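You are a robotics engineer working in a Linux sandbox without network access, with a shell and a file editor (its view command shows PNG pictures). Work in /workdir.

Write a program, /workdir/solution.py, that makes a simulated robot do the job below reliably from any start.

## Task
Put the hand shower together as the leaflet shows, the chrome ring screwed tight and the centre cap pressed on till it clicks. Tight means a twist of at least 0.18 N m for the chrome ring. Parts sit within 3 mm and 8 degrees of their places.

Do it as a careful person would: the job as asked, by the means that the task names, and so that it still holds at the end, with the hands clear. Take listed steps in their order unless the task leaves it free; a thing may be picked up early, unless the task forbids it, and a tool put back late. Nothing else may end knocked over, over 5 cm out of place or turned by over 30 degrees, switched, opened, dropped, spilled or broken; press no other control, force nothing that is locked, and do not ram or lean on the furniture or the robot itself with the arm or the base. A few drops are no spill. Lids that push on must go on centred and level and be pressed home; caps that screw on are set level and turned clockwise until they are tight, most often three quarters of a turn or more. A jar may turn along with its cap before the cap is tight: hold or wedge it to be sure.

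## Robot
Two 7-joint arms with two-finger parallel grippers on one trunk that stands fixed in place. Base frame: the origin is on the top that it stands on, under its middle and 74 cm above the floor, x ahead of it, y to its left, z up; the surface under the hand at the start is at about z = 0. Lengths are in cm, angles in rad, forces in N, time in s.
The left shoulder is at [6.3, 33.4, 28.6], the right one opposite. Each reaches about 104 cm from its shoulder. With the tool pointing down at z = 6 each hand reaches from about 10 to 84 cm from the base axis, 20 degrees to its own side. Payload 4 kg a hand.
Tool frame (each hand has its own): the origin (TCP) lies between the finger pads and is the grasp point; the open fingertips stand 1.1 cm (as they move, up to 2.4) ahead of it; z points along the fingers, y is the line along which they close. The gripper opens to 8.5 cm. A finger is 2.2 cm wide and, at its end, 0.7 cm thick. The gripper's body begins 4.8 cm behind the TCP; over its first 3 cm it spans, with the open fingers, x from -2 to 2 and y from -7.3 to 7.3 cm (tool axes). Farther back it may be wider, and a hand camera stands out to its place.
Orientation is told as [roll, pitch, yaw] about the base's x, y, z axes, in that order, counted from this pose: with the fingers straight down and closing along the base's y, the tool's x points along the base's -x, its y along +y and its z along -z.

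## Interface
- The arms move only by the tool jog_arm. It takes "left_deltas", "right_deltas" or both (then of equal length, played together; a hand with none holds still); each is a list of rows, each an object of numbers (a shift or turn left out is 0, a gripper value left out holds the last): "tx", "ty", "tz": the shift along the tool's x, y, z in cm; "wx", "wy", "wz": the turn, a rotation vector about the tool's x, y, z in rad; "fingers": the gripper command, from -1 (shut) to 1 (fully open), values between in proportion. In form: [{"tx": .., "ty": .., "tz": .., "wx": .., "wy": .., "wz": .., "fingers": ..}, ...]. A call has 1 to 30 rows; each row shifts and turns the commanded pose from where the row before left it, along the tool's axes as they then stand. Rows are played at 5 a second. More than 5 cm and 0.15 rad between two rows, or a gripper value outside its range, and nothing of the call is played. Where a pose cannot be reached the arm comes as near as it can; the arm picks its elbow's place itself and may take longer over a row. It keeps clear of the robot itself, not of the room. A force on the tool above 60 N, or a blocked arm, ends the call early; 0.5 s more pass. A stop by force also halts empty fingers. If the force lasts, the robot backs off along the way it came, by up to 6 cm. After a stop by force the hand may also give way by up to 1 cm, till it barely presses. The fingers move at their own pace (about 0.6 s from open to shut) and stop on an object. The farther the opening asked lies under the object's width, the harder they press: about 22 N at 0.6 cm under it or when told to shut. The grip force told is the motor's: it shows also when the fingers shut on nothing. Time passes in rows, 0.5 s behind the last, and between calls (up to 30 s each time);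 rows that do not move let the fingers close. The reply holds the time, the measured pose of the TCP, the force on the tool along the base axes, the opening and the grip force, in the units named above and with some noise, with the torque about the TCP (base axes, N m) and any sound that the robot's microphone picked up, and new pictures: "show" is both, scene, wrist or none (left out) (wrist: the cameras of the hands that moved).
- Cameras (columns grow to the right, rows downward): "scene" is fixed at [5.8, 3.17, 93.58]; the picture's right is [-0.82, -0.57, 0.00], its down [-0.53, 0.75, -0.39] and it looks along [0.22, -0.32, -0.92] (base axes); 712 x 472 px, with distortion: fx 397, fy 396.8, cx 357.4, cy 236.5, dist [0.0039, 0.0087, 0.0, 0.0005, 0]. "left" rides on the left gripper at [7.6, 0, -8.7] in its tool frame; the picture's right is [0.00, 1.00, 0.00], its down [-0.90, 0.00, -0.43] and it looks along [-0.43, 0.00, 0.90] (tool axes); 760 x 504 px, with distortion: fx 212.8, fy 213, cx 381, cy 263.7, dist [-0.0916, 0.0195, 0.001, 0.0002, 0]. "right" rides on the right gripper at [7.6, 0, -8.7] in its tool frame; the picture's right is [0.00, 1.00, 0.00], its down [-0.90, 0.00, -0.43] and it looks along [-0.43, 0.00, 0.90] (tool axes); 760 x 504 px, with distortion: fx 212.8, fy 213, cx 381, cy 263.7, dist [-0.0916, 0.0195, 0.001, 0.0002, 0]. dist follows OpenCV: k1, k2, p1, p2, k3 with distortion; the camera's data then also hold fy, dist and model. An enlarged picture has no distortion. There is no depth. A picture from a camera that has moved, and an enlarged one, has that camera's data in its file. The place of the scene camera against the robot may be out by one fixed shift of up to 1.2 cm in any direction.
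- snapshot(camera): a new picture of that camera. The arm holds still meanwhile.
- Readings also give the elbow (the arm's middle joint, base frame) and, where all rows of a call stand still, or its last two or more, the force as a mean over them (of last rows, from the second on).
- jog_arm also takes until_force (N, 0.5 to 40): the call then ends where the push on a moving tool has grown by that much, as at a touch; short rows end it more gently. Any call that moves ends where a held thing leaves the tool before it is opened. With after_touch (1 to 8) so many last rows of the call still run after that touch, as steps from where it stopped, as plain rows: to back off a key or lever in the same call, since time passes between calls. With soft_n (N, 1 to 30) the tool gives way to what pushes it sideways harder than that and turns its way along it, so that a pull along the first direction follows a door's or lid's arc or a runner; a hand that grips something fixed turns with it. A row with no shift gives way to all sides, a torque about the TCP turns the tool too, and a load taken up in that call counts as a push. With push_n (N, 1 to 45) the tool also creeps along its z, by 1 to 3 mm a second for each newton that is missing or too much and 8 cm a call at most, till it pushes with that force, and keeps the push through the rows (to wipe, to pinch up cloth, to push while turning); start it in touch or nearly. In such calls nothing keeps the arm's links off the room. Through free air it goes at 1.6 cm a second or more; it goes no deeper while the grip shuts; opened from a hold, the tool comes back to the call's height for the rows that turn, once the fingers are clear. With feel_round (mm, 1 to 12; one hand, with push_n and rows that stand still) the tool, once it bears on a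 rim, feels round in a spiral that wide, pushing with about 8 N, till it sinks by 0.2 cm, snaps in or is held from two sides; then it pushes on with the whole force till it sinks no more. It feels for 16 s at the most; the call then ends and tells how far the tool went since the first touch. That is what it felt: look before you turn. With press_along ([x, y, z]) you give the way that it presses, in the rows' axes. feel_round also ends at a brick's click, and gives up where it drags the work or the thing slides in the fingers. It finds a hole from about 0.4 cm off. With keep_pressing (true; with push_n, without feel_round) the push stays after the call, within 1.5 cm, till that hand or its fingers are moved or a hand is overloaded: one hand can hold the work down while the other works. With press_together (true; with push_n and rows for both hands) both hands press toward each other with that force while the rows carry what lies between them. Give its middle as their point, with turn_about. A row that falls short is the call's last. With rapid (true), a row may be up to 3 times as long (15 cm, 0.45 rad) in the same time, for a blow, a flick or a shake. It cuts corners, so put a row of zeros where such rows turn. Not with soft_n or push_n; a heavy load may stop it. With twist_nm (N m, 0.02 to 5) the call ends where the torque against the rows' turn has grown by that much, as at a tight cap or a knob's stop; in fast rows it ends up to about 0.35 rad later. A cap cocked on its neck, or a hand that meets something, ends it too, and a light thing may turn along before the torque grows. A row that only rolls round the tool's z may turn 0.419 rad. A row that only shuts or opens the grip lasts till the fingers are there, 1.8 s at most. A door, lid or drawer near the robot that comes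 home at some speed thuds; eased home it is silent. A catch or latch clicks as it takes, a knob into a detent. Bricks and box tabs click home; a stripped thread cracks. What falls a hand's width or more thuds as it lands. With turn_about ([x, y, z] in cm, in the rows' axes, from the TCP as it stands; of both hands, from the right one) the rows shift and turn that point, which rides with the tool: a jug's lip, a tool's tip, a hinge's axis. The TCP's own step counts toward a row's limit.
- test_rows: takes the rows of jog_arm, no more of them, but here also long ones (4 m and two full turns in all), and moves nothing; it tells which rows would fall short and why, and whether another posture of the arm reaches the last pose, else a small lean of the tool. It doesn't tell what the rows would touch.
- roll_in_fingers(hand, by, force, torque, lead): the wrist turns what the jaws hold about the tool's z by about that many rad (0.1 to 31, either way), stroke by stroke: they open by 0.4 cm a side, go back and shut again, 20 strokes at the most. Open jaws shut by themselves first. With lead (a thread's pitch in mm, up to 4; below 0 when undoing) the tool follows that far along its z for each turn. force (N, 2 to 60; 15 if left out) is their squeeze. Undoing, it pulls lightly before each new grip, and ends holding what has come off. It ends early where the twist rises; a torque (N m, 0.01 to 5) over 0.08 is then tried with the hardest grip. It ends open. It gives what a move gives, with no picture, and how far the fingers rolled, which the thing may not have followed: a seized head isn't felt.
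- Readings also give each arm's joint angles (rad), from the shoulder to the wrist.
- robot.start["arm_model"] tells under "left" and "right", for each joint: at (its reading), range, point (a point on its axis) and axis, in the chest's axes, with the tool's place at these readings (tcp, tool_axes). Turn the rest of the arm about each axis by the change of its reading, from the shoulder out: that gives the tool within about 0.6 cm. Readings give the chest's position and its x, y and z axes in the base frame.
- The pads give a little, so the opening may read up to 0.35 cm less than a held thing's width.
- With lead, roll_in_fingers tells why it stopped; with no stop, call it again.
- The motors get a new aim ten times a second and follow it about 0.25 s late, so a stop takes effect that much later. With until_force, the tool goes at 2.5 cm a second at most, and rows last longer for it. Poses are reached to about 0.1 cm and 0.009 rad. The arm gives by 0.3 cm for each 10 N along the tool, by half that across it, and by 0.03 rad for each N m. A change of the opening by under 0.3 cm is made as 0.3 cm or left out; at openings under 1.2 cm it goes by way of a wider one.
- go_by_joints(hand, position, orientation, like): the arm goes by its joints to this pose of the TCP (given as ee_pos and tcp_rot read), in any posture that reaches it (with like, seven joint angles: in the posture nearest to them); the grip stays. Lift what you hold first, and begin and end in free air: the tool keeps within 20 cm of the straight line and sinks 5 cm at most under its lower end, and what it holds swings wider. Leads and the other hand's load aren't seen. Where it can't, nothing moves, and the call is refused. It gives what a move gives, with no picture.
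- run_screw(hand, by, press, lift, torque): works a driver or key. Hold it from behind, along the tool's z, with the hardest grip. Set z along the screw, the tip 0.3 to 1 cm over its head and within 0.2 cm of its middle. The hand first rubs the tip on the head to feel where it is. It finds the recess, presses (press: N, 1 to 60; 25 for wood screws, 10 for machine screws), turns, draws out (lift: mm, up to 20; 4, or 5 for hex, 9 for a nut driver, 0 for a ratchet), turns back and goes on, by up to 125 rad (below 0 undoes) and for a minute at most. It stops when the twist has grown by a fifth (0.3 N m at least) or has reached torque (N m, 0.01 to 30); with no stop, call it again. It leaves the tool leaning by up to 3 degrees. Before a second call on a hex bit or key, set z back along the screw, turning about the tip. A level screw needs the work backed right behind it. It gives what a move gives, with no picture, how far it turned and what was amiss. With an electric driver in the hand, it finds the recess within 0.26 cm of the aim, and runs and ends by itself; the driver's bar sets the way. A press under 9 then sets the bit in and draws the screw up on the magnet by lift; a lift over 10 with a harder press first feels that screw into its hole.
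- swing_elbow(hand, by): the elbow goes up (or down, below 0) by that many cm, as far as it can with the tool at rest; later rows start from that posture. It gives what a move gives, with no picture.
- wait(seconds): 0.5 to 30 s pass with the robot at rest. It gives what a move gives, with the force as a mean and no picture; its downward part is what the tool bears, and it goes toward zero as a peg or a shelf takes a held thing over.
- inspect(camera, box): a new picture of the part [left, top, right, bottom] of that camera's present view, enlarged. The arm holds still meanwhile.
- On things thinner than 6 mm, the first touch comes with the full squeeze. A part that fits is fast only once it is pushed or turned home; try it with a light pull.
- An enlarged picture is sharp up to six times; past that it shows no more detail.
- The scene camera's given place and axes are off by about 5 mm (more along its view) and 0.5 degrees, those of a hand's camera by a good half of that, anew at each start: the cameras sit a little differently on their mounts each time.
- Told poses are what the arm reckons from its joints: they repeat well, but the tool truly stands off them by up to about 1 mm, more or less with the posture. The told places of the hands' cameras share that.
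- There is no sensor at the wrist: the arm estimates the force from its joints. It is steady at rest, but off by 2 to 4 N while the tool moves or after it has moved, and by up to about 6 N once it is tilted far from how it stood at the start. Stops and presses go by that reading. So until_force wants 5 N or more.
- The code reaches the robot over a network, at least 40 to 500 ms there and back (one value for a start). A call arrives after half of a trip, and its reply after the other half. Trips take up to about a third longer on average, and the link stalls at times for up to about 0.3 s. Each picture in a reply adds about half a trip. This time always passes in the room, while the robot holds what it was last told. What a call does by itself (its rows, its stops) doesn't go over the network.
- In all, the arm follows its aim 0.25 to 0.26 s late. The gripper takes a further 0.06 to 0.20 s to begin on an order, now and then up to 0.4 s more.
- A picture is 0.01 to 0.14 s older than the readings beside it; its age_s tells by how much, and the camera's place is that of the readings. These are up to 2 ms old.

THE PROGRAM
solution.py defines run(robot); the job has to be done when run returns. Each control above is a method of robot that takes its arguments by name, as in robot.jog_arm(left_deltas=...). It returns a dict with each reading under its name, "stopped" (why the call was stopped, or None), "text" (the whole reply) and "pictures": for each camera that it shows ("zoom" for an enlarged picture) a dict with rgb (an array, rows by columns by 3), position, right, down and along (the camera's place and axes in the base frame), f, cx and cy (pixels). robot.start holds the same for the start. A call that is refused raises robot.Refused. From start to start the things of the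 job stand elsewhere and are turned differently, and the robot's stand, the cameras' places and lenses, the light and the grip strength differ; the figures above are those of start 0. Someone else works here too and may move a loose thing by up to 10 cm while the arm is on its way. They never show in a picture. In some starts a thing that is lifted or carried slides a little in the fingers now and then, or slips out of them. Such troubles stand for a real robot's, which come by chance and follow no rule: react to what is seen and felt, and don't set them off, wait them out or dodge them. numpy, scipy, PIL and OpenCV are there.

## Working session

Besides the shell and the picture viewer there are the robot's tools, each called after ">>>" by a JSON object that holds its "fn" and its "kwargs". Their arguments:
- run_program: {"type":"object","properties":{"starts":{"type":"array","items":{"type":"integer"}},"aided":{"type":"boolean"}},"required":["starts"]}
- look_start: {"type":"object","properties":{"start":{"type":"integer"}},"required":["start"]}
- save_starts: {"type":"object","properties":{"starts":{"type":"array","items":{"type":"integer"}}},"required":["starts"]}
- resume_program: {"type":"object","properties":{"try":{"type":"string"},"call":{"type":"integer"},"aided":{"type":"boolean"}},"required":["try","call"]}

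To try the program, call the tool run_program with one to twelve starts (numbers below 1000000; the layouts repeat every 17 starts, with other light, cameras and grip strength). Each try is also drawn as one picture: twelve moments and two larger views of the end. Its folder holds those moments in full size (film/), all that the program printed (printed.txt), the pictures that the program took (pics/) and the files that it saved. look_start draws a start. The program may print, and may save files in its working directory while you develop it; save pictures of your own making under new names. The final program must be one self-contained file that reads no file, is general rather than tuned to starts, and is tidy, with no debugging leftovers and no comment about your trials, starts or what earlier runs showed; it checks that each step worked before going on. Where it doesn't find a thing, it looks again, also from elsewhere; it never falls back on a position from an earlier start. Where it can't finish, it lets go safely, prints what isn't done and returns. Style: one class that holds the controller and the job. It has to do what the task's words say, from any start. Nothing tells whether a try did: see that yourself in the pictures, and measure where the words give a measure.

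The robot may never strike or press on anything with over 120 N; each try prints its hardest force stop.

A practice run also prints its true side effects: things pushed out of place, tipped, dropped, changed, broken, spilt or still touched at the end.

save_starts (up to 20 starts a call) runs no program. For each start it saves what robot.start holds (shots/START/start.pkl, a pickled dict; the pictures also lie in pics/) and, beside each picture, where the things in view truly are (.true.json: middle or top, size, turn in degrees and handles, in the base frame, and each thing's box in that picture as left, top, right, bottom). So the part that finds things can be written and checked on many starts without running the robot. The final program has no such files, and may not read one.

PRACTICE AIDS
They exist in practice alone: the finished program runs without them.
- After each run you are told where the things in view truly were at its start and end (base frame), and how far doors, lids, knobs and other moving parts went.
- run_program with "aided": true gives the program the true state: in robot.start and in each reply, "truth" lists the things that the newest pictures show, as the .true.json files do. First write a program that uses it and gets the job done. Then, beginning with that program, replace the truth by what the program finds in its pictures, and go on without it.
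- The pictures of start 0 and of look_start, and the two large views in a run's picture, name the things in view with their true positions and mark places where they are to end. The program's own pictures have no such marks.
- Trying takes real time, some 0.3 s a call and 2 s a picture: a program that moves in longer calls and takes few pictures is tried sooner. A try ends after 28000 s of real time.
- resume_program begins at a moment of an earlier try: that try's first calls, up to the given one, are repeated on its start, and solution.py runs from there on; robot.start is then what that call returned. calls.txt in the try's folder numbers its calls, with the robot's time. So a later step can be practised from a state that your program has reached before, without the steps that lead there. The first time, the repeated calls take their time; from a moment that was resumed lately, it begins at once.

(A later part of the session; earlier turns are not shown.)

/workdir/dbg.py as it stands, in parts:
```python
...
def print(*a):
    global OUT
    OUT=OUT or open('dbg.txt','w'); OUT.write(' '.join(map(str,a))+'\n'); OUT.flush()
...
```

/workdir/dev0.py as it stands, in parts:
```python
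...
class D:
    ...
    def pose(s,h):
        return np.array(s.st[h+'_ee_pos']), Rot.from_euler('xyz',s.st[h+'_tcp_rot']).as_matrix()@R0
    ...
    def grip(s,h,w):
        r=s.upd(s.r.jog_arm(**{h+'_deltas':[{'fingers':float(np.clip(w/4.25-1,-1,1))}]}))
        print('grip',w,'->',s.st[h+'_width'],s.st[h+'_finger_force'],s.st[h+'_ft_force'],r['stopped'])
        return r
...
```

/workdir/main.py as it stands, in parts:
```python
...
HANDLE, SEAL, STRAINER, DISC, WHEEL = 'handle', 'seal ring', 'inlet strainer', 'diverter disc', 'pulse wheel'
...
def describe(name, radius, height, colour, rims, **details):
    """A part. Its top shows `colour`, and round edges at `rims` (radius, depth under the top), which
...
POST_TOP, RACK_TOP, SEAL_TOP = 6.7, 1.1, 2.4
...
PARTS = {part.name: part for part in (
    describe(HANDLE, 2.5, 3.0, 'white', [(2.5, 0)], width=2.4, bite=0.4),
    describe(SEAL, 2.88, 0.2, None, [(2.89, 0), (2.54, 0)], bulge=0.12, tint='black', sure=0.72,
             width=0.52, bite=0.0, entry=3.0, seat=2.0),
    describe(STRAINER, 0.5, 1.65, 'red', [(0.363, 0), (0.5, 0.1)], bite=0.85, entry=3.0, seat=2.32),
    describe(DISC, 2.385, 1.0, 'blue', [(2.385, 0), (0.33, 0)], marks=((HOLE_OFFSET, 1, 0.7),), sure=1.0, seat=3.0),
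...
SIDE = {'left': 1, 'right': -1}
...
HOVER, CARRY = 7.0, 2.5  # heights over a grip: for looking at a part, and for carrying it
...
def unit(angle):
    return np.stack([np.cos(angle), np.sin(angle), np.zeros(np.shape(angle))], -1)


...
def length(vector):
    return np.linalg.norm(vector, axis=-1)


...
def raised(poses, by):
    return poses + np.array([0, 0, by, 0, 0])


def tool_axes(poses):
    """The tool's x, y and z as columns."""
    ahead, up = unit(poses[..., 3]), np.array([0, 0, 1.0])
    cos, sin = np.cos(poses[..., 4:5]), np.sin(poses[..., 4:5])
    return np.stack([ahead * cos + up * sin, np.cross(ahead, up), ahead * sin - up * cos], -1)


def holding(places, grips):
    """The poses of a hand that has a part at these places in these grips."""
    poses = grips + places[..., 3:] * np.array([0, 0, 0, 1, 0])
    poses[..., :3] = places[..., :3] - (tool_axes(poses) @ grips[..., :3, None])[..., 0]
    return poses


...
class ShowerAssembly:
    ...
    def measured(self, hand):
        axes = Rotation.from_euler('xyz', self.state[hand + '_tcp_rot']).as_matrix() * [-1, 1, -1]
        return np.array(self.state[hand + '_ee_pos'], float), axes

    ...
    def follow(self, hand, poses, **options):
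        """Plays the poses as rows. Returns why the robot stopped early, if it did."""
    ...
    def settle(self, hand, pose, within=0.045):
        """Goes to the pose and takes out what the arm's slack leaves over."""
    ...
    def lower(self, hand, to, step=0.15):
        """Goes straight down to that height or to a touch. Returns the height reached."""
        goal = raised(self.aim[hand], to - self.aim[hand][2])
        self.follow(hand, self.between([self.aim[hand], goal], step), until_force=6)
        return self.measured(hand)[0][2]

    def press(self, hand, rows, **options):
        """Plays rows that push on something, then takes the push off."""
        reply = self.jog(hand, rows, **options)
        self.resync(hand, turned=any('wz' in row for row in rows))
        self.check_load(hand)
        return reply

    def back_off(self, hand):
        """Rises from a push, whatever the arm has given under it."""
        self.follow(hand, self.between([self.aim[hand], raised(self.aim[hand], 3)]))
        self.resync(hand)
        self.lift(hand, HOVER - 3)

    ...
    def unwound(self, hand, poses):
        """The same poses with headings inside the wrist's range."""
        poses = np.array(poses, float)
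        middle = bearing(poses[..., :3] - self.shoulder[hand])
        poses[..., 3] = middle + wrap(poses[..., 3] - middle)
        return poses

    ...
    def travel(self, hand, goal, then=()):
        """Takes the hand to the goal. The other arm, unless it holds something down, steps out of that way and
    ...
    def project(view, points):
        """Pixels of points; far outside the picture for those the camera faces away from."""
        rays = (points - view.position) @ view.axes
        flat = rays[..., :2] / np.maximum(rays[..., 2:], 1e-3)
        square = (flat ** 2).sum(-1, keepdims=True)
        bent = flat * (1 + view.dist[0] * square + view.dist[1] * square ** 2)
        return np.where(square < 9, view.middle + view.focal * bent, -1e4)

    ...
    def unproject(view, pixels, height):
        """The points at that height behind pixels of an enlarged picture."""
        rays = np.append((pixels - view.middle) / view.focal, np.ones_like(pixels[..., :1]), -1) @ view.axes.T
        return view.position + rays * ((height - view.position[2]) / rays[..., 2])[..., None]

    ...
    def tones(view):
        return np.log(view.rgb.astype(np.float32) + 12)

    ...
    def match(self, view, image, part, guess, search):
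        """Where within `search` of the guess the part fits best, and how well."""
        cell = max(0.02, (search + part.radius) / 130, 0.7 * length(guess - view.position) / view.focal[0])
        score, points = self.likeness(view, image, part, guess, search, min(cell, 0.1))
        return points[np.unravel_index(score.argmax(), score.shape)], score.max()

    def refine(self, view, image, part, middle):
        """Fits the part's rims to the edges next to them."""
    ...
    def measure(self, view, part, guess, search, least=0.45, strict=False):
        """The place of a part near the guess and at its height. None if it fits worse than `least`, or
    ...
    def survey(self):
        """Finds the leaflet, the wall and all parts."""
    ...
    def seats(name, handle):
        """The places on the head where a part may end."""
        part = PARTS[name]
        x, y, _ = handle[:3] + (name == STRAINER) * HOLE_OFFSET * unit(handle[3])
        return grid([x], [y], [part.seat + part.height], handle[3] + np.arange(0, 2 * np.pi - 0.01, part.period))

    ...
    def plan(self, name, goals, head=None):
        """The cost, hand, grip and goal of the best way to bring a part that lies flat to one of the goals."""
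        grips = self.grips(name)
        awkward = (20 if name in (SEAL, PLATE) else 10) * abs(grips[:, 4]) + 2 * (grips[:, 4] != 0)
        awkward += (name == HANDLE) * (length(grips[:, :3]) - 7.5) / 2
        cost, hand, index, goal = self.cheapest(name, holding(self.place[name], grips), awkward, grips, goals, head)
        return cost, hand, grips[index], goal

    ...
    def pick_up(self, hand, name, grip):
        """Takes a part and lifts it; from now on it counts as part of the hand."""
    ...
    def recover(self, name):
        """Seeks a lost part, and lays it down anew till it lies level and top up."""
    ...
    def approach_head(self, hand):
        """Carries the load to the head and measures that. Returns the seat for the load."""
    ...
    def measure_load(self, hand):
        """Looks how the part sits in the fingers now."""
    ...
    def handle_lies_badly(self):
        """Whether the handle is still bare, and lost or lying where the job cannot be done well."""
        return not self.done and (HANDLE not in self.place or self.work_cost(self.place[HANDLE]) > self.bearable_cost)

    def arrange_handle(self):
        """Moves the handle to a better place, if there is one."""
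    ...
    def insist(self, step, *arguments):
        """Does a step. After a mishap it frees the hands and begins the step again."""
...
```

View /workdir/v/a.png

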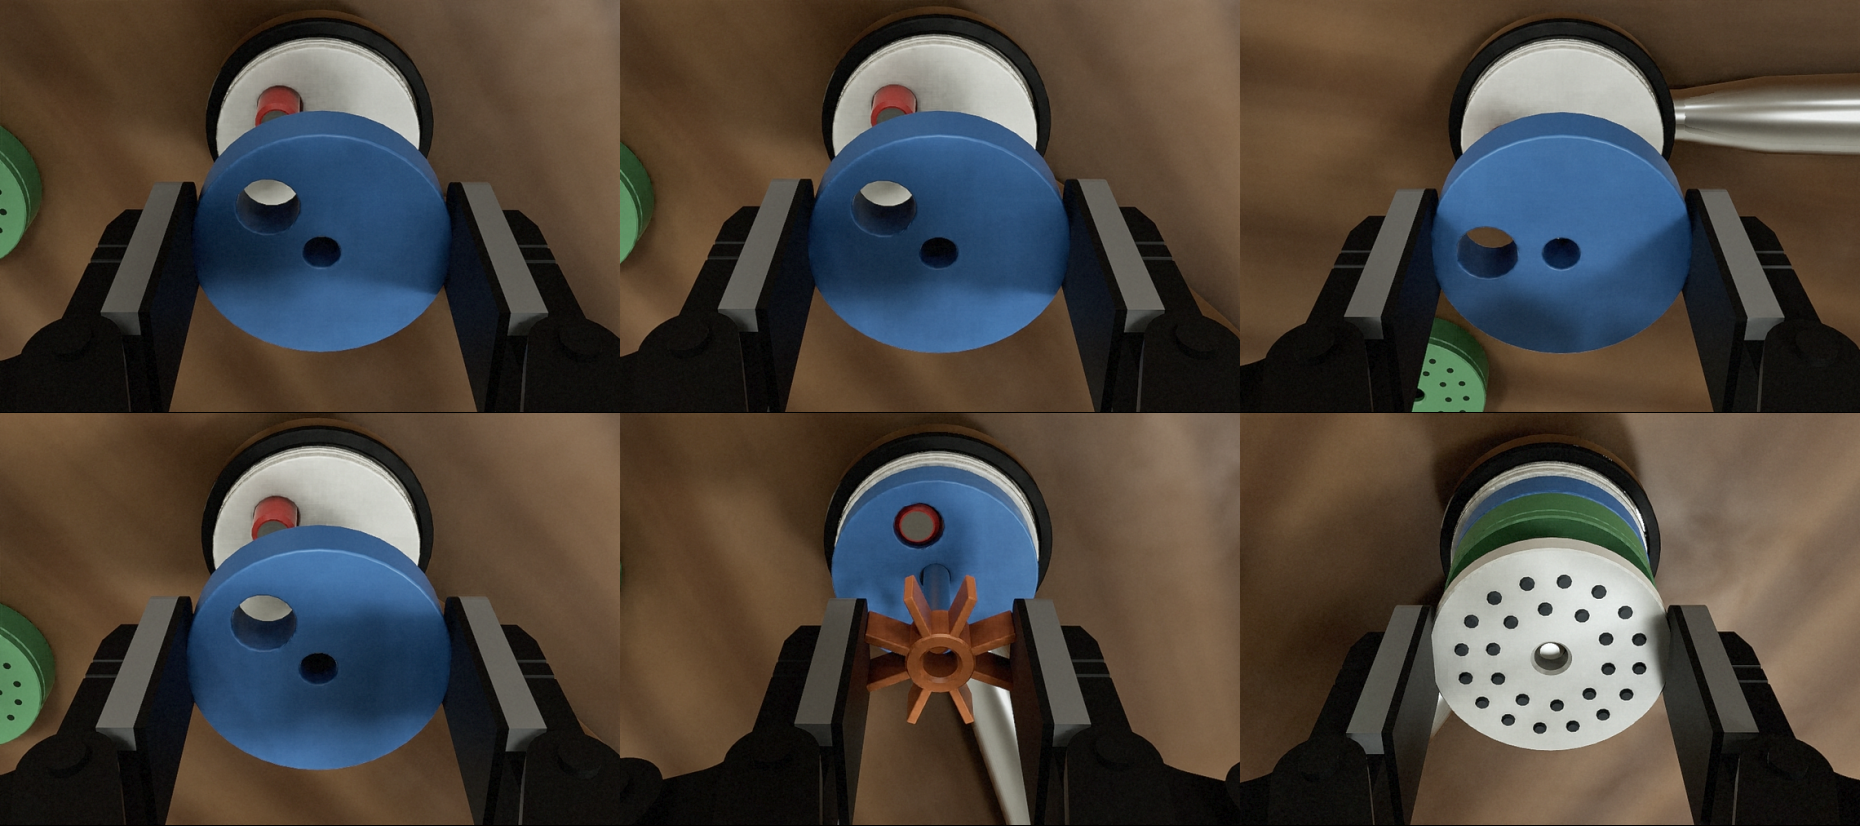

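```bash
cd /workdir && cmp main.py solution.py && echo ok; sed -n '/=== fit diverter/,/=== fit pulse/p' runs/060_start142/dbg.txt | grep -E "locate_head handle|measure_load|load change|TOUCH|press 8|PRINT| take |STOPPED|free_hands" | sed -E 's/ +/ /g' | cut -c1-200; for s in 146 153 154; do echo $s; sed -n '/=== fit diverter/,/=== fit pulse/p' runs/060_start$s/dbg.txt | grep -E "TOUCH|press 8|PRINT|STOPPED" | sed -E 's/ +/ /g' | cut -c1-170; done
```

```text
ok
[157 t294] take left diverter disc [0. 0. 1.26 5.5 0. ]
[172 t322] locate_head handle [0.99, 1.0] [65.3 0.52 3. 0.2 ] moved 0.37 err [-0.01 -0.13 0. -2.74] tilt 0
[174 t324] measure_load diverter disc [] [65.28 0.5 8.35 -6.04] moved 0.02 err [-0.02 -0. -0.05 -1.21] tilt 0
[174 t324] load change [-0.2 -0.06 0.06 0.02 0. ]
[177 t330] lower to 5.02 got 9.07 [-0.2, -0.1, 0.3] TOUCH
[179 t334] press 8 [65.59 0.32 9.05 -0.5 0. ] [-1.7, 0.3, 8.0] [-0.03, 0.12, 0.26] 4.8
[180 t351] press 8 [65.45 0.38 8.49 -0.5 0. ] [-2.8, -0.6, 8.5] [0.04, -0.09, 0.05] 4.8
[181 t368] press 8 [65.3 0.06 8.4 -0.5 0. ] [1.6, 0.4, 5.4] [0.06, -0.09, 0.21] 4.8
PRINT Mishap: the diverter disc stops 3.0 cm above its seat. put_on:1333 < bring:1459 < fit:1464 < insist:1493
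[181 t368] free_hands {'diverter disc': ([65.2, 0.2, 6.9], 36, -160.0)}
[187 t380] lower to 2.12 got 3.31 [-0.8, -0.5, -0.2] TOUCH
[206 t413] take left diverter disc [0. 0. 1.26 5.5 0. ]
[219 t439] locate_head handle [0.99, 1.0] [64.78 0.38 3. 0.26] moved 0.54 err [ 0.04 -0.03 0. 2.15] tilt 0
[221 t442] measure_load diverter disc [] [64.75 0.38 8.15 -6.07] moved 0.06 err [ 0.05 -0.02 -0.05 -0.68] tilt 0
[221 t442] load change [-0.19 -0.06 0.05 -0. 0. ]
[227 t452] lower to 4.90 got 8.96 [-0.1, -0.7, -0.4] TOUCH
[229 t456] press 8 [65.05 0.15 8.95 -0.57 0. ] [-2.2, 0.1, 7.8] [0.12, 0.01, 0.35] 4.8
 [230] STOPPED stopped in row 10 (left hand): it sank and bears again, or is held from two sides; the commanded pose is now the measured one
[230 t468] press 8 [64.81 0.12 8.4 -0.57 0. ] [-1.3, 0.4, 0.0] [0.05, -0.18, 0.16] 4.8
[231 t485] press 8 [65.03 0.12 8.1 -0.57 0. ] [0.8, -0.5, 6.1] [-0.02, -0.15, 0.24] 4.8
PRINT Mishap: the diverter disc stops 2.8 cm above its seat. put_on:1333 < bring:1459 < fit:1464 < insist:1493
[231 t485] free_hands {'diverter disc': ([64.9, 0.2, 6.7], 11, -168.0)}
[256 t532] take left diverter disc [0. 0. 1.26 5.5 0. ]
PRINT Mishap: the diverter disc is no longer under the fingers. take:1163 < pick_up:1175 < bring:1458 < fit:1464 < insist:1493
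[262 t547] free_hands {}
[281 t577] take left diverter disc [0. 0. 1.26 4.71 0. ]
[299 t609] locate_head handle [0.99, 1.0] [64.71 0.36 3. 0.21] moved 0.07 err [ 0.06 -0.1 0. 3.11] tilt 0
[301 t612] measure_load diverter disc [] [64.72 0.42 8.33 -6.14] moved 0.11 err [ 0.12 -0.08 0.03 0.06] tilt 0
[301 t612] load change [-0.06 -0.06 -0.01 0.01 0. ]
[305 t618] lower to 4.86 got 8.96 [0.0, -0.6, 0.7] TOUCH
[307 t622] press 8 [64.72 0.29 8.96 -1.43 0. ] [-1.3, -0.4, 7.5] [0.14, 0.13, 0.11] 4.8
 [308] STOPPED stopped in row 10 (left hand): it sank and bears again, or is held from two sides; the commanded pose is now the measured one
[308 t636] press 8 [64.68 0.38 8.24 -1.43 0. ] [-0.5, -0.1, 0.1] [-0.08, -0.02, 0.26] 4.8
 [309] STOPPED stopped in row 10 (left hand): it sank and bears again, or is held from two sides; the commanded pose is now the measured one
[309 t642] press 8 [64.66 0.01 5.94 -1.43 0. ] [-0.6, -0.7, 0.9] [0.1, -0.14, 0.01] 4.8
PRINT Mishap: the diverter disc stops 0.7 cm above its seat. put_on:1333 < bring:1459 < fit:1464 < insist:1493
[309 t642] free_hands {'inlet strainer': ([66.1, 0.0, 3.1], 4, 126.0)}
[332 t683] take left diverter disc [0. 0. 1.26 5.5 0. ]
[345 t708] locate_head handle [0.99, 0.99] [64.77 -0.05 3. 0.14] moved 0.41 err [0.02 0.01 0. 7.03] tilt 0
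[347 t711] measure_load diverter disc [] [64.81 -0.04 8.29 -6.25] moved 0.04 err [ 0.01 -0.04 -0.01 0.12] tilt 0
[347 t711] load change [-0.17 -0.06 0.01 0. 0. ]
[351 t718] lower to 4.89 got 8.92 [-0.5, -0.3, -0.4] TOUCH
[353 t721] press 8 [64.99 -0.25 8.62 -0.74 0. ] [-2.0, -0.7, 7.0] [0.24, 0.04, 0.22] 4.8
 [354] STOPPED stopped in row 10 (left hand): it sank and bears again, or is held from two sides; the commanded pose is now the measured one
[354 t737] press 8 [65.12 -0.21 7.75 -0.74 0. ] [0.7, -1.3, -0.8] [0.11, 0.03, 0.21] 4.8
[355 t756] press 8 [65.46 -0.22 5.09 -0.74 0. ] [-1.3, 0.2, 6.7] [0.36, -0.21, 0.27] 4.8
146
[166 t233] lower to 4.89 got 8.88 [1.2, -0.2, -0.6] TOUCH
[168 t236] press 8 [ 35.26 -30.19 6.45 1.43 0. ] [0.4, 1.6, 1.2] [-0.44, 0.31, 0.08] 4.75
[169 t254] press 8 [ 35.19 -30.14 5.04 1.43 0. ] [-2.0, -2.0, 7.7] [-0.3, 0.31, 0.12] 4.75
153
[198 t285] lower to 4.92 got 8.86 [-0.1, 1.5, 1.3] TOUCH
[200 t288] press 8 [ 31.95 -15.92 7.75 0.24 0. ] [-0.1, 1.8, 2.2] [-0.26, -0.02, 0.11] 4.8
[201 t307] press 8 [ 31.99 -15.99 5.12 0.24 0. ] [2.2, 2.2, 9.6] [-0.54, 0.02, -0.22] 4.8
154
[291 t412] lower to 4.87 got 8.88 [0.2, -0.1, 1.7] TOUCH
[293 t415] press 8 [52.02 -8.86 8.51 -0.8 0. ] [1.4, 0.7, 1.0] [0.02, 0.22, -0.07] 4.79
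[294 t434] press 8 [52.01 -8.76 5.02 -0.8 0. ] [-0.5, 1.0, 8.2] [0.38, 0.17, 0.0] 4.79
```

```bash
cd /workdir && cat > t_touch1.py <<'EOF'
import pickle,cv2,glob,numpy as np,sys
from types import SimpleNamespace as NS
from main import *
np.set_printoptions(precision=2,suppress=True,linewidth=200,sign=' ')
A=ShowerAssembly.__new__(ShowerAssembly)
def load(pat):
    for d in sorted(glob.glob(pat)):
        for r in pickle.load(open(d+'/touch.pkl','rb')):
            v=NS(**r); v.rgb=cv2.imdecode(r['rgb'],1); v.run=d[-3:]; yield v
def front(rims): return describe(HANDLE,2.5,0,None,[(r,POST_TOP-z) for r,z in rims])
def free_fit(v,part,mid):
    """depth that fits best, by the match score"""
    im=A.tones(v); best=[]
    for dz in np.arange(-0.5,0.51,0.05):
        m=A.unproject(v,A.project(v,mid),mid[2]+dz); m,s=A.match(v,im,part,m,0.1); best.append((s,dz))
    s=np.array(best); w=np.maximum(s[:,0]-0.9*s[:,0].max(),0); return (w*s[:,1]).sum()/w.sum()
if __name__=='__main__':
  for v in load('runs/060_*'):
    if v.kind=='seat': continue
    p=PARTS[v.name]; pos,ax=v.tool; T=np.array([unit(v.aim[3])[:2],unit(v.aim[3]-np.pi/2)[:2]])
    exp=pos+ax@v.grip[:3]
    own=A.measure(v,p,np.append(exp,0),0.6,0.3)
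    out=[]
    if own is None: print(v.run,v.name,v.kind,'no load'); continue
    for rims in ([(2.5,3.0)] if v.name==DISC else [(2.385,3.0)],[(2.385,4.0)]):
        if v.name==DISC and rims[0][1]==4: continue
        f=front(rims); m,s=A.match(v,A.tones(v),f,v.post[:3],0.25); m=A.refine(v,A.tones(v),f,m); out.append('%s %.2f'%(T@(m-v.post[:3])[:2],s))
    print(v.run,v.name.split()[1][:5].ljust(5),v.kind[:2],'dz%5.2f'%v.dz,'arm',T@(exp-v.post[:3])[:2],'slid',T@(own[:3]-exp)[:2],'depth%5.2f'%free_fit(v,p,own[:3]),'head',*out,'tilt',v.T[v.name]['tilt'])
EOF
python3 t_touch1.py
```

```text
142 disc  to dz-0.05 arm [ 0.24  0.05] slid [-0.01 -0.  ] depth-0.00 head [ 0.28  0.02] 0.99 tilt 0
142 disc  to dz-0.04 arm [ 0.2   0.02] slid [-0.01  0.  ] depth 0.01 head [ 0.29  0.  ] 0.99 tilt 0
142 disc  to dz 0.00 arm [ 0.18 -0.07] slid [-0.  0.] depth-0.02 head [ 0.23 -0.01] 0.99 tilt 0
142 disc  to dz-0.07 arm [ 0.15  0.01] slid [ 0. -0.] depth-0.02 head [ 0.27  0.02] 0.99 tilt 0
142 disc  th dz-1.16 arm [ 0.51 -0.21] slid [-0.33 -0.04] depth 0.20 head [-0.42 -0.07] 0.87 tilt 0
142 wheel to dz-0.18 arm [ 0.11 -0.  ] slid [ 0. -0.] depth-0.22 head [ 0.35 -0.07] 0.99 [ 0.34 -0.08] 0.97 tilt 0
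142 wheel th dz-0.47 arm [ 0.1   0.06] slid [-0.02  0.01] depth-0.17 head [ 0.13  0.04] 0.99 [ 0.14  0.04] 0.96 tilt 0
142 chamb th dz-0.32 arm [-0.02 -0.02] slid [ 0.   -0.01] depth-0.04 head [-0.02 -0.  ] 0.98 [ 0.31 -0.06] 0.96 tilt 0
142 plate to dz-0.03 arm [ 0.1  -0.01] slid [-0.    0.01] depth 0.01 head [ 0.36 -0.02] 0.99 [-0.05 -0.01] 0.98 tilt 0
142 plate th dz-0.34 arm [ 0.19  0.02] slid [-0.02  0.01] depth 0.06 head [ 0.21  0.04] 0.98 [ 0.17  0.03] 0.98 tilt 0
146 disc  to dz-0.11 arm [ 0.02  0.02] slid [-0.01 -0.  ] depth-0.00 head [ 0.21 -0.03] 0.99 tilt 0
146 disc  th dz-0.80 arm [ 0.18  0.02] slid [-0.17  0.03] depth 0.27 head [-0.28  0.16] 0.80 tilt 0
146 wheel to dz-0.28 arm [ 0.19 -0.01] slid [ 0.01  0.01] depth 0.02 head [ 0.03  0.03] 0.99 [ 0.06  0.03] 0.96 tilt 0
146 wheel th dz-0.71 arm [-0.28  0.09] slid [ 0.01  0.02] depth 0.00 head [-0.03  0.11] 0.99 [ 0.3   0.05] 0.96 tilt 0
146 chamb th dz-0.48 arm [ 0.06  0.06] slid [ 0.01  0.01] depth-0.04 head [ 0.12  0.11] 0.99 [ 0.1   0.06] 0.92 tilt 0
146 plate to dz-0.11 arm [ 0.03  0.03] slid [-0.01 -0.01] depth-0.05 head [ 0.31 -0.04] 0.99 [-0.03 -0.01] 0.97 tilt 0
146 plate th dz-0.42 arm [ 0.1  0.1] slid [-0.03 -0.01] depth-0.02 head [ 0.09  0.09] 0.98 [ 0.15  0.06] 0.97 tilt 0
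147 disc  th dz-0.34 arm [ 0.04  0.06] slid [-0.   -0.01] depth-0.19 head [ 0.25  0.03] 0.99 tilt 0
147 wheel to dz-0.11 arm [ 0.1  -0.01] slid [-0.01 -0.01] depth-0.23 head [ 0.38 -0.04] 0.99 [ 0.36 -0.01] 0.96 tilt 0
147 wheel th dz-0.39 arm [ 0.06  0.04] slid [-0.01 -0.01] depth-0.18 head [ 0.03  0.04] 0.99 [ 0.34  0.03] 0.96 tilt 0
147 chamb th dz-0.38 arm [ 0.   -0.02] slid [-0. -0.] depth-0.06 head [ 0.01  0.03] 0.98 [ 0.34  0.03] 0.94 tilt 0
147 plate to dz-0.07 arm [ 0.05  0.05] slid [ 0.  0.] depth 0.01 head [-0.01 -0.04] 0.99 [-0.01 -0.02] 0.97 tilt 0
147 plate th dz-0.34 arm [ 0.12  0.09] slid [ 0.  0.] depth 0.03 head [ 0.2   0.07] 0.99 [ 0.19  0.09] 0.96 tilt 0
149 disc  to dz-0.03 arm [ 0.14 -0.02] slid [-0.  0.] depth-0.05 head [ 0.24  0.07] 0.99 tilt 0
149 disc  th dz-0.44 arm [ 0.02 -0.12] slid [-0.06 -0.  ] depth 0.02 head [ 0.3  -0.09] 0.99 tilt 0
149 wheel to dz-0.14 arm [ 0.05 -0.09] slid [-0. -0.] depth-0.25 head [ 0.01 -0.01] 0.99 [ 0.02 -0.02] 0.97 tilt 0
149 wheel th dz-0.43 arm [ 0.04 -0.04] slid [-0. -0.] depth-0.23 head [ 0.06 -0.08] 0.99 [ 0.07 -0.09] 0.98 tilt 0
149 chamb th dz-0.37 arm [ 0.15  0.06] slid [ 0.  0.] depth-0.15 head [ 0.15  0.08] 0.99 [ 0.19  0.09] 0.93 tilt 0
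149 plate to dz-0.18 arm [ 0.02  0.03] slid [ 0. -0.] depth 0.02 head [ 0.37  0.05] 0.99 [-0.02  0.  ] 0.97 tilt 0
149 plate th dz-0.50 arm [ 0.01 -0.02] slid [-0.07 -0.01] depth 0.09 head [ 0.03 -0.02] 0.99 [ 0.01 -0.05] 0.97 tilt 0
153 disc  to dz-0.16 arm [ 0.02 -0.04] slid [-0. -0.] depth-0.07 head [ 0.25  0.02] 0.99 tilt 1
153 disc  th dz-0.84 arm [-0.24  0.01] slid [-0.12 -0.  ] depth 0.16 head [ 0.06  0.03] 0.99 tilt 0
153 wheel to dz-0.17 arm [ 0.01 -0.05] slid [-0.  0.] depth-0.25 head [ 0.01 -0.01] 0.98 [ 0.33 -0.  ] 0.95 tilt 0
153 wheel th dz-0.72 arm [ 0.13  0.02] slid [-0.04 -0.  ] depth-0.23 head [ 0.12  0.  ] 0.99 [ 0.14 -0.01] 0.93 tilt 0
153 chamb th dz-0.41 arm [-0.05 -0.03] slid [-0.  0.] depth-0.08 head [ 0.37 -0.02] 0.99 [ 0.3  -0.04] 0.96 tilt 0
153 plate th dz-0.40 arm [-0.05 -0.08] slid [-0.  0.] depth-0.04 head [ 0.36 -0.06] 0.98 [-0.11 -0.17] 0.96 tilt 0
154 disc  to dz-0.09 arm [-0.03 -0.03] slid [-0.   -0.01] depth-0.03 head [ 0.23  0.05] 0.99 tilt 0
154 disc  th dz-1.03 arm [ 0.04  0.1 ] slid [-0.18 -0.03] depth 0.22 head [-0.31 -0.12] 0.67 tilt 1
154 wheel to dz-0.15 arm [ 0.03 -0.03] slid [ 0.  0.] depth-0.23 head [ 0.37  0.02] 0.98 [ 0.34  0.06] 0.97 tilt 0
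154 wheel th dz-0.45 arm [ 0.06 -0.04] slid [-0.01 -0.  ] depth-0.19 head [ 0.05 -0.04] 0.97 [ 0.4  0. ] 0.95 tilt 0
154 chamb th dz-0.43 arm [ 0.04 -0.08] slid [-0.   -0.01] depth-0.05 head [ 0.07 -0.09] 0.97 [ 0.42 -0.08] 0.89 tilt 0
154 plate to dz-0.06 arm [ 0.01 -0.16] slid [-0. -0.] depth 0.11 head [ 0.33  0.01] 0.99 [-0.02  0.01] 0.97 tilt 1
154 plate th dz-0.47 arm [-0.26 -0.15] slid [-0.03 -0.01] depth 0.11 head [ 0.18 -0.16] 0.99 [-0.2  -0.19] 0.96 tilt 0
```

```bash
cd /workdir && cat > exp_arm.py <<'EOF'
import sys; sys.path.insert(0,'/workdir')
from main import *
np.set_printoptions(precision=2,suppress=True,linewidth=200,sign=' ')
def run(robot):
    s=ShowerAssembly(robot); s.survey()
    for hand,p in (('left',[65.3,.5,12,-.5,0]),('left',[18.6,-4,12,.2,0]),('right',[35.3,-30,12,1.4,0]),('right',[50,-8,12,-.8,0])):
        p=np.array(p,float); T=np.array([unit(p[3]),unit(p[3]-np.pi/2),[0,0,1]])
        e=lambda: T@(s.measured(hand)[0]-s.aim[hand][:3])
        s.travel(hand,raised(p,6)+[-7,0,0,0,0]); s.move(hand,raised(p,6),raised(p,.6)); print(hand,p,'arrive',e())
        p[:2]+=0.15*unit(p[3])[:2]
        n=[]; mv=s.move
        def move(h,*c): mv(h,*c); n.append(e())
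        s.move=move; s.settle(hand,raised(p,.4)); del s.move; print('  settle',*n)
        robot.wait(seconds=2); s.state.update(robot.wait(seconds=1)); print('  waited',e())
        out=[]
        for z in (0,-.4,-.8,-1.6): s.lower(hand,p[2]+z); out.append(e())
        print('  lower ',*out)
        out=[]
        for z in (-1,0,1,0.6,0.2,-.2): s.move(hand,raised(p,z)); out.append(e())
        print('  up/down',*out)
EOF
cp exp_arm.py solution.py
```

```text
(no output)
```

>>> {"fn": "run_program", "kwargs": {"starts": [142], "aided": true}}

```text
start 142: the program ran to its end; ended at 204 s after 119 calls; force stops 0; side effects: none; picture: runs/061_start142/film.png
truly, at the start (base frame, cm): shower handle middle [57.6, -1.2, 3.4], turned -168.0 degrees; seal ring middle [19.4, 10.3, 1.3], turned -2.0 degrees; inlet strainer middle [54.2, -19.3, 0.8], turned 145.0 degrees; diverter disc middle [27.8, -7.9, 0.5], turned 174.0 degrees; pulse wheel middle [43.0, -3.2, 0.5], turned 83.0 degrees; spray chamber middle [68.0, 11.4, 0.7], turned -106.0 degrees; nozzle plate middle [27.0, 11.0, 1.4], turned 0.0 degrees; chrome ring middle [83.4, 2.1, 1.8], turned -40.0 degrees; centre cap middle [38.9, -0.2, 0.6], turned 13.0 degrees; leaflet middle [54.8, 28.6, 13.3], turned -3.0 degrees
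truly, at the end (base frame, cm): shower handle middle [57.6, -1.2, 3.4], turned -168.0 degrees; seal ring middle [19.4, 10.3, 1.3], turned -2.0 degrees; inlet strainer middle [54.2, -19.3, 0.8], turned 145.0 degrees; diverter disc middle [27.8, -7.9, 0.5], turned 174.0 degrees; pulse wheel middle [43.0, -3.2, 0.5], turned 83.0 degrees; spray chamber middle [68.0, 11.4, 0.7], turned -106.0 degrees; nozzle plate middle [27.0, 11.0, 1.4], turned 0.0 degrees; chrome ring middle [83.4, 2.1, 1.8], turned -40.0 degrees; centre cap middle [38.9, -0.2, 0.6], turned 13.0 degrees; leaflet middle [54.8, 28.6, 13.3], turned -3.0 degrees
left [65.3  0.5 12.  -0.5  0. ] arrive [-0.09 -0.01 -0.01]
  settle [-0.09  0.05 -0.07] [ 0.01 -0.11 -0.01] [-0.01  0.07 -0.04] [ 0.06 -0.06  0.01] [-0.04  0.09 -0.04]
  waited [-0.03  0.06  0.02]
  lower  [ 0.04 -0.02  0.1 ] [-0.03 -0.02  0.12] [-0.01 -0.03  0.11] [-0.06  0.01  0.09]
  up/down [ 0.02  0.02  0.08] [-0.03  0.01  0.08] [-0.03 -0.02  0.07] [-0.02 -0.04  0.05] [-0.03 -0.02  0.09] [-0.01 -0.03  0.1 ]
left [18.6 -4.  12.   0.2  0. ] arrive [-0.05  0.02  0.12]
  settle [-0.04  0.07  0.1 ] [ 0.07  0.04  0.01] [ 0.01 -0.06 -0.01] [-0.08  0.    0.  ] [ 0.09  0.04  0.01]
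  waited [ 0.08  0.04  0.01]
  lower  [-0.08 -0.04  0.01] [-0.07  0.01  0.03] [-0.08  0.    0.04] [-0.04 -0.02  0.02]
  up/down [-0.04 -0.02  0.08] [-0.05 -0.07  0.08] [-0.04  0.    0.09] [-0.04 -0.01  0.08] [-0.03  0.    0.06] [-0.02 -0.    0.06]
right [ 35.3 -30.   12.    1.4   0. ] arrive [ 0.01  0.1  -0.1 ]
  settle [-0.    0.08 -0.06] [ 0.07  0.01 -0.05] [-0.02 -0.04  0.08] [-0.07  0.02 -0.07] [ 0.06  0.03  0.06]
  waited [ 0.05  0.03  0.04]
  lower  [-0.01 -0.02  0.03] [ 0.   -0.05 -0.02] [ 0.   -0.07 -0.05] [ 0.02 -0.03  0.03]
  up/down [-0.09  0.01  0.04] [ 0.    0.    0.08] [-0.07 -0.06  0.02] [-0.01 -0.05  0.04] [-0.01 -0.05  0.04] [ 0.01  0.    0.01]
right [50.  -8.  12.  -0.8  0. ] arrive [-0.06 -0.02 -0.05]
  settle [ 0.01 -0.02 -0.08] [-0.01 -0.03  0.07] [ 0.01 -0.02 -0.07] [ 0.03 -0.02  0.06]
  waited [ 0.03 -0.02  0.04]
  lower  [ 0.01 -0.    0.05] [ 0.01 -0.    0.02] [ 0.02 -0.03  0.05] [ 0.01  0.01  0.06]
  up/down [ 0.01 -0.    0.08] [ 0.01  0.07  0.05] [ 0.02  0.08  0.08] [-0.    0.05  0.02] [ 0.01 -0.01  0.05] [ 0.01  0.02  0.07]
```

```bash
cd /workdir && cp main.py solution.py
```

```text
(no output)
```

```bash
cd /workdir && cat > exp_desc.py <<'EOF'
import sys; sys.path.insert(0,'/workdir')
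from main import *
np.set_printoptions(precision=2,suppress=True,linewidth=200,sign=' ')
def run(robot):
    s=ShowerAssembly(robot); s.insist(s.survey)
    for hand in SIDE: s.insist(s.calibrate,hand)
    if s.handle_lies_badly(): s.arrange_handle()
    name=DISC; part=PARTS[name]
    cost,hand,grip,_=s.plan(name,s.seats(name,s.place[HANDLE]),s.place[HANDLE]); s.pick_up(hand,name,grip); load=s.held[hand]
    for mode in ('old','old','mean','mean','mean','slow','slow','slow'):
        h0=s.place[HANDLE].copy(); seat=s.approach_head(hand); pose=s.unwound(hand,holding(seat,load.grip)); up=POST_TOP-part.seat
        T=np.array([unit(pose[3]),unit(pose[3]-np.pi/2)]); e=lambda: T@(s.measured(hand)[0]-pose[:3]); log=[]
        s.move(hand,raised(pose,HOVER),raised(pose,up+(0.6 if mode=='old' else 2.2))); s.measure_load(hand); pose=s.unwound(hand,holding(seat,load.grip))
        if mode=='old': s.settle(hand,raised(pose,up+.4)); log.append(e()); s.lower(hand,pose[2]+up+0.12); log.append(e())
        else:
            for k,z in enumerate((1.6,1.1,0.6,0.2)):
                s.move(hand,raised(pose,up+z)); log.append(e())
                if k<3:
                    miss=(pose[:3]-s.measured(hand)[0])*[1,1,0]; s.commanded[hand]=s.commanded[hand][0]-miss/(k+1.3),s.commanded[hand][1]
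        z=s.lower(hand,pose[2]+up-0.7,0.05 if mode=='slow' else 0.15)
        print(mode.ljust(4),'moved %.2f'%length((h0-s.place[HANDLE])[:2]),*log,'->',e(),'z %.2f'%(z-pose[2]-up),'stop' if s.state['stopped'] else 'IN')
        s.back_off(hand)
EOF
cp exp_desc.py solution.py
```

```text
(no output)
```

>>> {"fn": "run_program", "kwargs": {"starts": [142,146,149,154], "aided": true}}

```text
start 142: the program ran to its end; ended at 331 s after 192 calls; force stops 0; side effects: shower diverter is still touched; picture: runs/062_start142/film.png
truly, at the start (base frame, cm): shower handle middle [57.6, -1.2, 3.4], turned -168.0 degrees; seal ring middle [19.4, 10.3, 1.3], turned -2.0 degrees; inlet strainer middle [54.2, -19.3, 0.8], turned 145.0 degrees; diverter disc middle [27.8, -7.9, 0.5], turned 174.0 degrees; pulse wheel middle [43.0, -3.2, 0.5], turned 83.0 degrees; spray chamber middle [68.0, 11.4, 0.7], turned -106.0 degrees; nozzle plate middle [27.0, 11.0, 1.4], turned 0.0 degrees; chrome ring middle [83.4, 2.1, 1.8], turned -40.0 degrees; centre cap middle [38.9, -0.2, 0.6], turned 13.0 degrees; leaflet middle [54.8, 28.6, 13.3], turned -3.0 degrees
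truly, at the end (base frame, cm): shower handle middle [57.6, -1.2, 3.4], turned -168.0 degrees; seal ring middle [19.4, 10.3, 1.3], turned -2.0 degrees; inlet strainer middle [54.2, -19.3, 0.8], turned 145.0 degrees; diverter disc middle [65.6, 0.3, 14.2], turned -168.0 degrees; pulse wheel middle [43.0, -3.2, 0.5], turned 83.0 degrees; spray chamber middle [68.0, 11.4, 0.7], turned -106.0 degrees; nozzle plate middle [27.0, 11.0, 1.4], turned 0.0 degrees; chrome ring middle [83.4, 2.1, 1.8], turned -40.0 degrees; centre cap middle [38.9, -0.2, 0.6], turned 13.0 degrees; leaflet middle [54.8, 28.6, 13.3], turned -3.0 degrees
old  moved 0.10 [-0.04 -0.01] [-0.01  0.  ] -> [ 0.06  0.01] z -0.08 stop
old  moved 0.02 [-0.    0.03] [ 0.01  0.06] -> [ 0.03  0.04] z -0.10 stop
mean moved 0.02 [-0.   -0.01] [ 0.07 -0.  ] [ 0.02 -0.02] [ 0.02 -0.01] -> [ 0.07 -0.04] z -0.12 IN
mean moved 0.04 [ 0.1  -0.02] [ 0.04 -0.02] [ 0.   -0.02] [-0.01 -0.  ] -> [ 0.08  0.  ] z -0.17 stop
mean moved 0.02 [-0.05  0.05] [ 0.08 -0.01] [ 0.04 -0.04] [-0.01  0.07] -> [ 0.05  0.05] z -0.16 stop
slow moved 0.01 [ 0.03 -0.05] [ 0.03  0.03] [ 0.02  0.06] [ 0.   -0.06] -> [ 0.05 -0.03] z -0.16 stop
slow moved 0.04 [ 0.07  0.02] [ 0.07  0.  ] [-0.03 -0.04] [-0.   -0.02] -> [ 0.08 -0.  ] z -0.16 stop
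slow moved 0.01 [ 0.06 -0.02] [-0.   -0.02] [ 0.01 -0.03] [ 0.    0.06] -> [ 0.02  0.07] z -0.19 stop

start 146: the program ran to its end; ended at 245 s after 193 calls; force stops 0; side effects: shower diverter is still touched; picture: runs/062_start146/film.png
truly, at the start (base frame, cm): shower handle middle [27.8, -27.2, 3.4], turned 158.0 degrees; seal ring middle [17.7, 19.0, 1.3], turned -47.0 degrees; inlet strainer middle [8.4, 3.0, 0.8], turned 144.0 degrees; diverter disc middle [19.6, 2.7, 0.5], turned 115.0 degrees; pulse wheel middle [44.1, -2.0, 0.5], turned -90.0 degrees; spray chamber middle [31.8, -6.7, 0.7], turned 10.0 degrees; nozzle plate middle [23.3, 13.4, 1.4], turned -45.0 degrees; chrome ring middle [55.8, -16.7, 1.8], turned 27.0 degrees; centre cap middle [50.7, -31.1, 0.6], turned 29.0 degrees; leaflet middle [56.0, 15.5, 13.3], turned -47.0 degrees
truly, at the end (base frame, cm): shower handle middle [27.8, -27.2, 3.4], turned 158.0 degrees; seal ring middle [17.7, 19.0, 1.3], turned -47.0 degrees; inlet strainer middle [8.4, 3.0, 0.8], turned 144.0 degrees; diverter disc middle [35.3, -30.2, 14.1], turned 157.0 degrees; pulse wheel middle [44.1, -2.0, 0.5], turned -90.0 degrees; spray chamber middle [31.8, -6.7, 0.7], turned 10.0 degrees; nozzle plate middle [23.3, 13.4, 1.4], turned -45.0 degrees; chrome ring middle [55.8, -16.7, 1.8], turned 27.0 degrees; centre cap middle [50.7, -31.1, 0.6], turned 29.0 degrees; leaflet middle [56.0, 15.5, 13.3], turned -47.0 degrees
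old  moved 0.25 [ 0.08  0.06] [-0.06  0.01] -> [-0.03 -0.05] z -0.10 stop
old  moved 0.02 [-0.    0.02] [-0.01  0.  ] -> [ 0.    0.01] z -0.05 stop
mean moved 0.03 [ 0.02 -0.12] [-0.    0.04] [ 0.05  0.02] [-0.04  0.01] -> [-0.03 -0.  ] z -0.07 stop
mean moved 0.01 [-0.04 -0.05] [-0.04 -0.01] [ 0.07  0.03] [ 0.02 -0.01] -> [ 0.04 -0.01] z -0.04 stop
mean moved 0.02 [ 0.03 -0.07] [-0.04  0.05] [-0.02  0.05] [ 0.01 -0.  ] -> [ 0.03  0.04] z -0.04 stop
slow moved 0.02 [ 0.02 -0.07] [ 0.02  0.04] [ 0.01  0.05] [ 0.02  0.03] -> [ 0.01  0.01] z -0.06 stop
slow moved 0.02 [-0.01 -0.01] [-0.03 -0.03] [-0.01  0.03] [-0.01  0.  ] -> [-0.02  0.01] z -0.08 stop
slow moved 0.01 [-0.   -0.03] [ 0.03  0.04] [-0.02  0.05] [-0.01  0.02] -> [-0.03 -0.02] z -0.08 stop

start 149: the program ran to its end; ended at 219 s after 187 calls; force stops 0; side effects: shower diverter is still touched; picture: runs/062_start149/film.png
truly, at the start (base frame, cm): shower handle middle [32.7, 10.8, 3.4], turned -117.0 degrees; seal ring middle [79.7, -10.9, 1.3], turned 180.0 degrees; inlet strainer middle [57.5, -0.5, 0.8], turned 127.0 degrees; diverter disc middle [72.4, 9.5, 0.5], turned -131.0 degrees; pulse wheel middle [81.6, -0.3, 0.5], turned -172.0 degrees; spray chamber middle [56.5, -11.4, 0.7], turned -104.0 degrees; nozzle plate middle [73.0, -11.0, 1.4], turned 180.0 degrees; chrome ring middle [48.8, 5.2, 1.8], turned 110.0 degrees; centre cap middle [21.0, -2.1, 0.6], turned 99.0 degrees; leaflet middle [66.8, -31.0, 13.3], turned -165.0 degrees
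truly, at the end (base frame, cm): shower handle middle [32.7, 10.8, 3.4], turned -117.0 degrees; seal ring middle [79.7, -10.9, 1.3], turned 180.0 degrees; inlet strainer middle [57.5, -0.5, 0.8], turned 127.0 degrees; diverter disc middle [36.5, 18.1, 14.2], turned -116.0 degrees; pulse wheel middle [81.6, -0.3, 0.5], turned -172.0 degrees; spray chamber middle [56.5, -11.4, 0.7], turned -104.0 degrees; nozzle plate middle [73.0, -11.0, 1.4], turned 180.0 degrees; chrome ring middle [48.8, 5.2, 1.8], turned 110.0 degrees; centre cap middle [21.0, -2.1, 0.6], turned 99.0 degrees; leaflet middle [66.8, -31.0, 13.3], turned -165.0 degrees
old  moved 0.64 [-0.02  0.02] [ 0.02  0.01] -> [ 0.06  0.01] z -0.07 stop
old  moved 0.01 [-0.02 -0.03] [ 0.02 -0.01] -> [ 0.1   0.02] z -0.06 stop
mean moved 0.03 [ 0.01  0.02] [-0.02  0.01] [-0.03  0.01] [ 0.01  0.03] -> [ 0.05  0.04] z -0.05 stop
mean moved 0.04 [-0.    0.02] [-0.02 -0.01] [-0.01 -0.03] [ 0.01 -0.01] -> [ 0.05 -0.01] z -0.09 stop
mean moved 0.00 [-0.05  0.02] [ 0.  0.] [ 0.03  0.02] [ 0.01  0.03] -> [ 0.06 -0.04] z -0.11 stop
slow moved 0.01 [ 0.03 -0.08] [-0.01  0.04] [ 0.02 -0.04] [ 0.02 -0.04] -> [ 0.   -0.01] z -0.11 stop
slow moved 0.03 [ 0.04  0.02] [-0.06 -0.05] [-0.01 -0.05] [ 0.07 -0.01] -> [ 0.    0.03] z -0.09 stop
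slow moved 0.03 [ 0.04  0.01] [-0.03  0.03] [ 0.   -0.05] [ 0.05 -0.05] -> [ 0.04 -0.04] z -0.11 stop

start 154: the program ran to its end; ended at 237 s after 189 calls; force stops 0; side effects: shower diverter is still touched; picture: runs/062_start154/film.png
truly, at the start (base frame, cm): shower handle middle [44.1, -10.8, 3.4], turned -165.0 degrees; seal ring middle [46.0, 16.0, 1.3], turned -90.0 degrees; inlet strainer middle [55.3, 9.0, 0.8], turned -61.0 degrees; diverter disc middle [26.3, 23.2, 0.5], turned -17.0 degrees; pulse wheel middle [37.8, -1.3, 0.5], turned 162.0 degrees; spray chamber middle [27.7, -25.8, 0.7], turned 46.0 degrees; nozzle plate middle [45.5, 8.4, 1.4], turned -90.0 degrees; chrome ring middle [44.0, -34.0, 1.8], turned -101.0 degrees; centre cap middle [22.1, -7.9, 0.6], turned -167.0 degrees; leaflet middle [67.7, -13.7, 13.3], turned -90.0 degrees
truly, at the end (base frame, cm): shower handle middle [44.1, -10.8, 3.4], turned -165.0 degrees; seal ring middle [46.0, 16.0, 1.3], turned -90.0 degrees; inlet strainer middle [55.3, 9.0, 0.8], turned -61.0 degrees; diverter disc middle [52.0, -8.8, 14.1], turned -164.0 degrees; pulse wheel middle [37.8, -1.3, 0.5], turned 162.0 degrees; spray chamber middle [27.7, -25.8, 0.7], turned 46.0 degrees; nozzle plate middle [45.5, 8.4, 1.4], turned -90.0 degrees; chrome ring middle [44.0, -34.0, 1.8], turned -101.0 degrees; centre cap middle [22.1, -7.9, 0.6], turned -167.0 degrees; leaflet middle [67.7, -13.7, 13.3], turned -90.0 degrees
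old  moved 0.02 [ 0.04  0.  ] [ 0.04  0.07] -> [ 0. -0.] z -0.72 IN
old  moved 0.06 [ 0.01 -0.02] [ 0.01 -0.02] -> [ 0.04 -0.05] z -0.03 stop
mean moved 0.01 [ 0.06  0.01] [-0.09 -0.03] [-0.03  0.  ] [-0.01  0.03] -> [ 0.01  0.06] z -0.14 stop
mean moved 0.01 [-0.04 -0.01] [-0.05  0.03] [ 0.09 -0.01] [ 0.02  0.02] -> [ 0.02  0.03] z -0.14 stop
mean moved 0.02 [-0.02 -0.1 ] [ 0.03  0.01] [ 0.05 -0.03] [-0.02  0.07] -> [ 0.01  0.05] z -0.75 IN
slow moved 0.01 [-0.03 -0.  ] [-0.05 -0.03] [-0.06  0.  ] [-0.05 -0.01] -> [-0.06  0.02] z -0.20 stop
slow moved 0.01 [-0.02  0.03] [-0.04  0.02] [-0.01 -0.03] [-0.02 -0.02] -> [-0.02  0.11] z -0.81 IN
slow moved 0.06 [-0.04  0.06] [ 0.01 -0.07] [-0.04 -0.01] [ 0.01  0.01] -> [-0.04  0.03] z -0.28 stop
```

```bash
cd /workdir && cp main.py solution.py
```

```text
(no output)
```

```bash
cd /workdir && cat > exp_desc.py <<'EOF'
import sys,json; sys.path.insert(0,'/workdir')
from main import *
np.set_printoptions(precision=2,suppress=True,linewidth=200,sign=' ')
CFG=json.load(open('/workdir/cfg.json'))
def run(robot):
    s=ShowerAssembly(robot); s.insist(s.survey)
    for hand in SIDE: s.insist(s.calibrate,hand)
    if s.handle_lies_badly(): s.arrange_handle()
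    name=CFG['name']; part=PARTS[name]; res={}; last=None; f=open('res.txt','w')
    def trial(mode,off,k):
        nonlocal last
        hand=next((h for h in SIDE if s.held[h]),None)
        if hand is None:
            if name not in s.place: s.recover(name)
            cost,hand,grip,_=s.plan(name,s.seats(name,s.place[HANDLE]),s.place[HANDLE]); s.pick_up(hand,name,grip)
        load=s.held[hand]; h0=s.place[HANDLE].copy(); seat=s.approach_head(hand)
        if last is not None and length((h0-s.place[HANDLE])[:2])>0.2: last[0]+='d'
        pose=s.unwound(hand,holding(seat,load.grip)); up=POST_TOP-part.seat
        s.move(hand,raised(pose,HOVER),raised(pose,up+2.2))
        try: s.measure_load(hand)
        except RuntimeError:
            if last is not None: last[0]+='T'
            last=None; raise
        pose=raised(s.unwound(hand,holding(seat,load.grip)),up); pose[:3]+=off*unit(pose[3]+k*np.pi/2)
        for j,z in enumerate((1.6,1.1,0.6,0.2)):
            s.move(hand,raised(pose,z))
            if j<3: miss=(pose[:3]-s.measured(hand)[0])*[1,1,0]; s.commanded[hand]=s.commanded[hand][0]-miss/(j+1.3),s.commanded[hand][1]
        down=list(-tool_axes(pose)[2]); depth=lambda: pose[2]-s.measured(hand)[0][2]
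        if mode in('twist','spiral'):
            n=24; i=np.arange(1,n+1); P=np.tile(pose,(n,1)); P[:,2]+=np.linspace(0.05,-0.6,n); P[:,3]+=0.14*np.array([1,2,1,0,-1,-2,-1,0]*3)
            if mode=='spiral': P[:,:3]+=(0.15*np.sin(np.pi*i/n))[:,None]*unit(i*0.8)
            s.follow(hand,P,until_force=10)
        else:
            s.lower(hand,pose[2]-0.7)
            if depth()<0.5:
                if mode=='push': s.press(hand,[{'wz':0.14*w} for w in (1,1,-1,-1,-1,-1,1,1)*2],push_n=6,press_along=down)
                if mode=='feel': s.press(hand,[{}]*10,push_n=8,press_along=down,feel_round=1.5)
        last=['%.1f'%depth()]; res.setdefault((mode,off),[]).append(last)
        print(mode,off,k,last,s.state['stopped'],s.state[hand+'_ft_force'],file=f,flush=True)
        s.back_off(hand)
    for k in range(4):
        for off in CFG['offs']:
            for mode in CFG['modes']: s.insist(trial,mode,off,k)
    for key in sorted(res): print(*key,*[r[0] for r in res[key]])
EOF
echo '{"name":"diverter disc","offs":[0.04,0.12],"modes":["twist","spiral","push","feel"]}' > cfg.json; cp exp_desc.py solution.py
```

```text
(no output)
```

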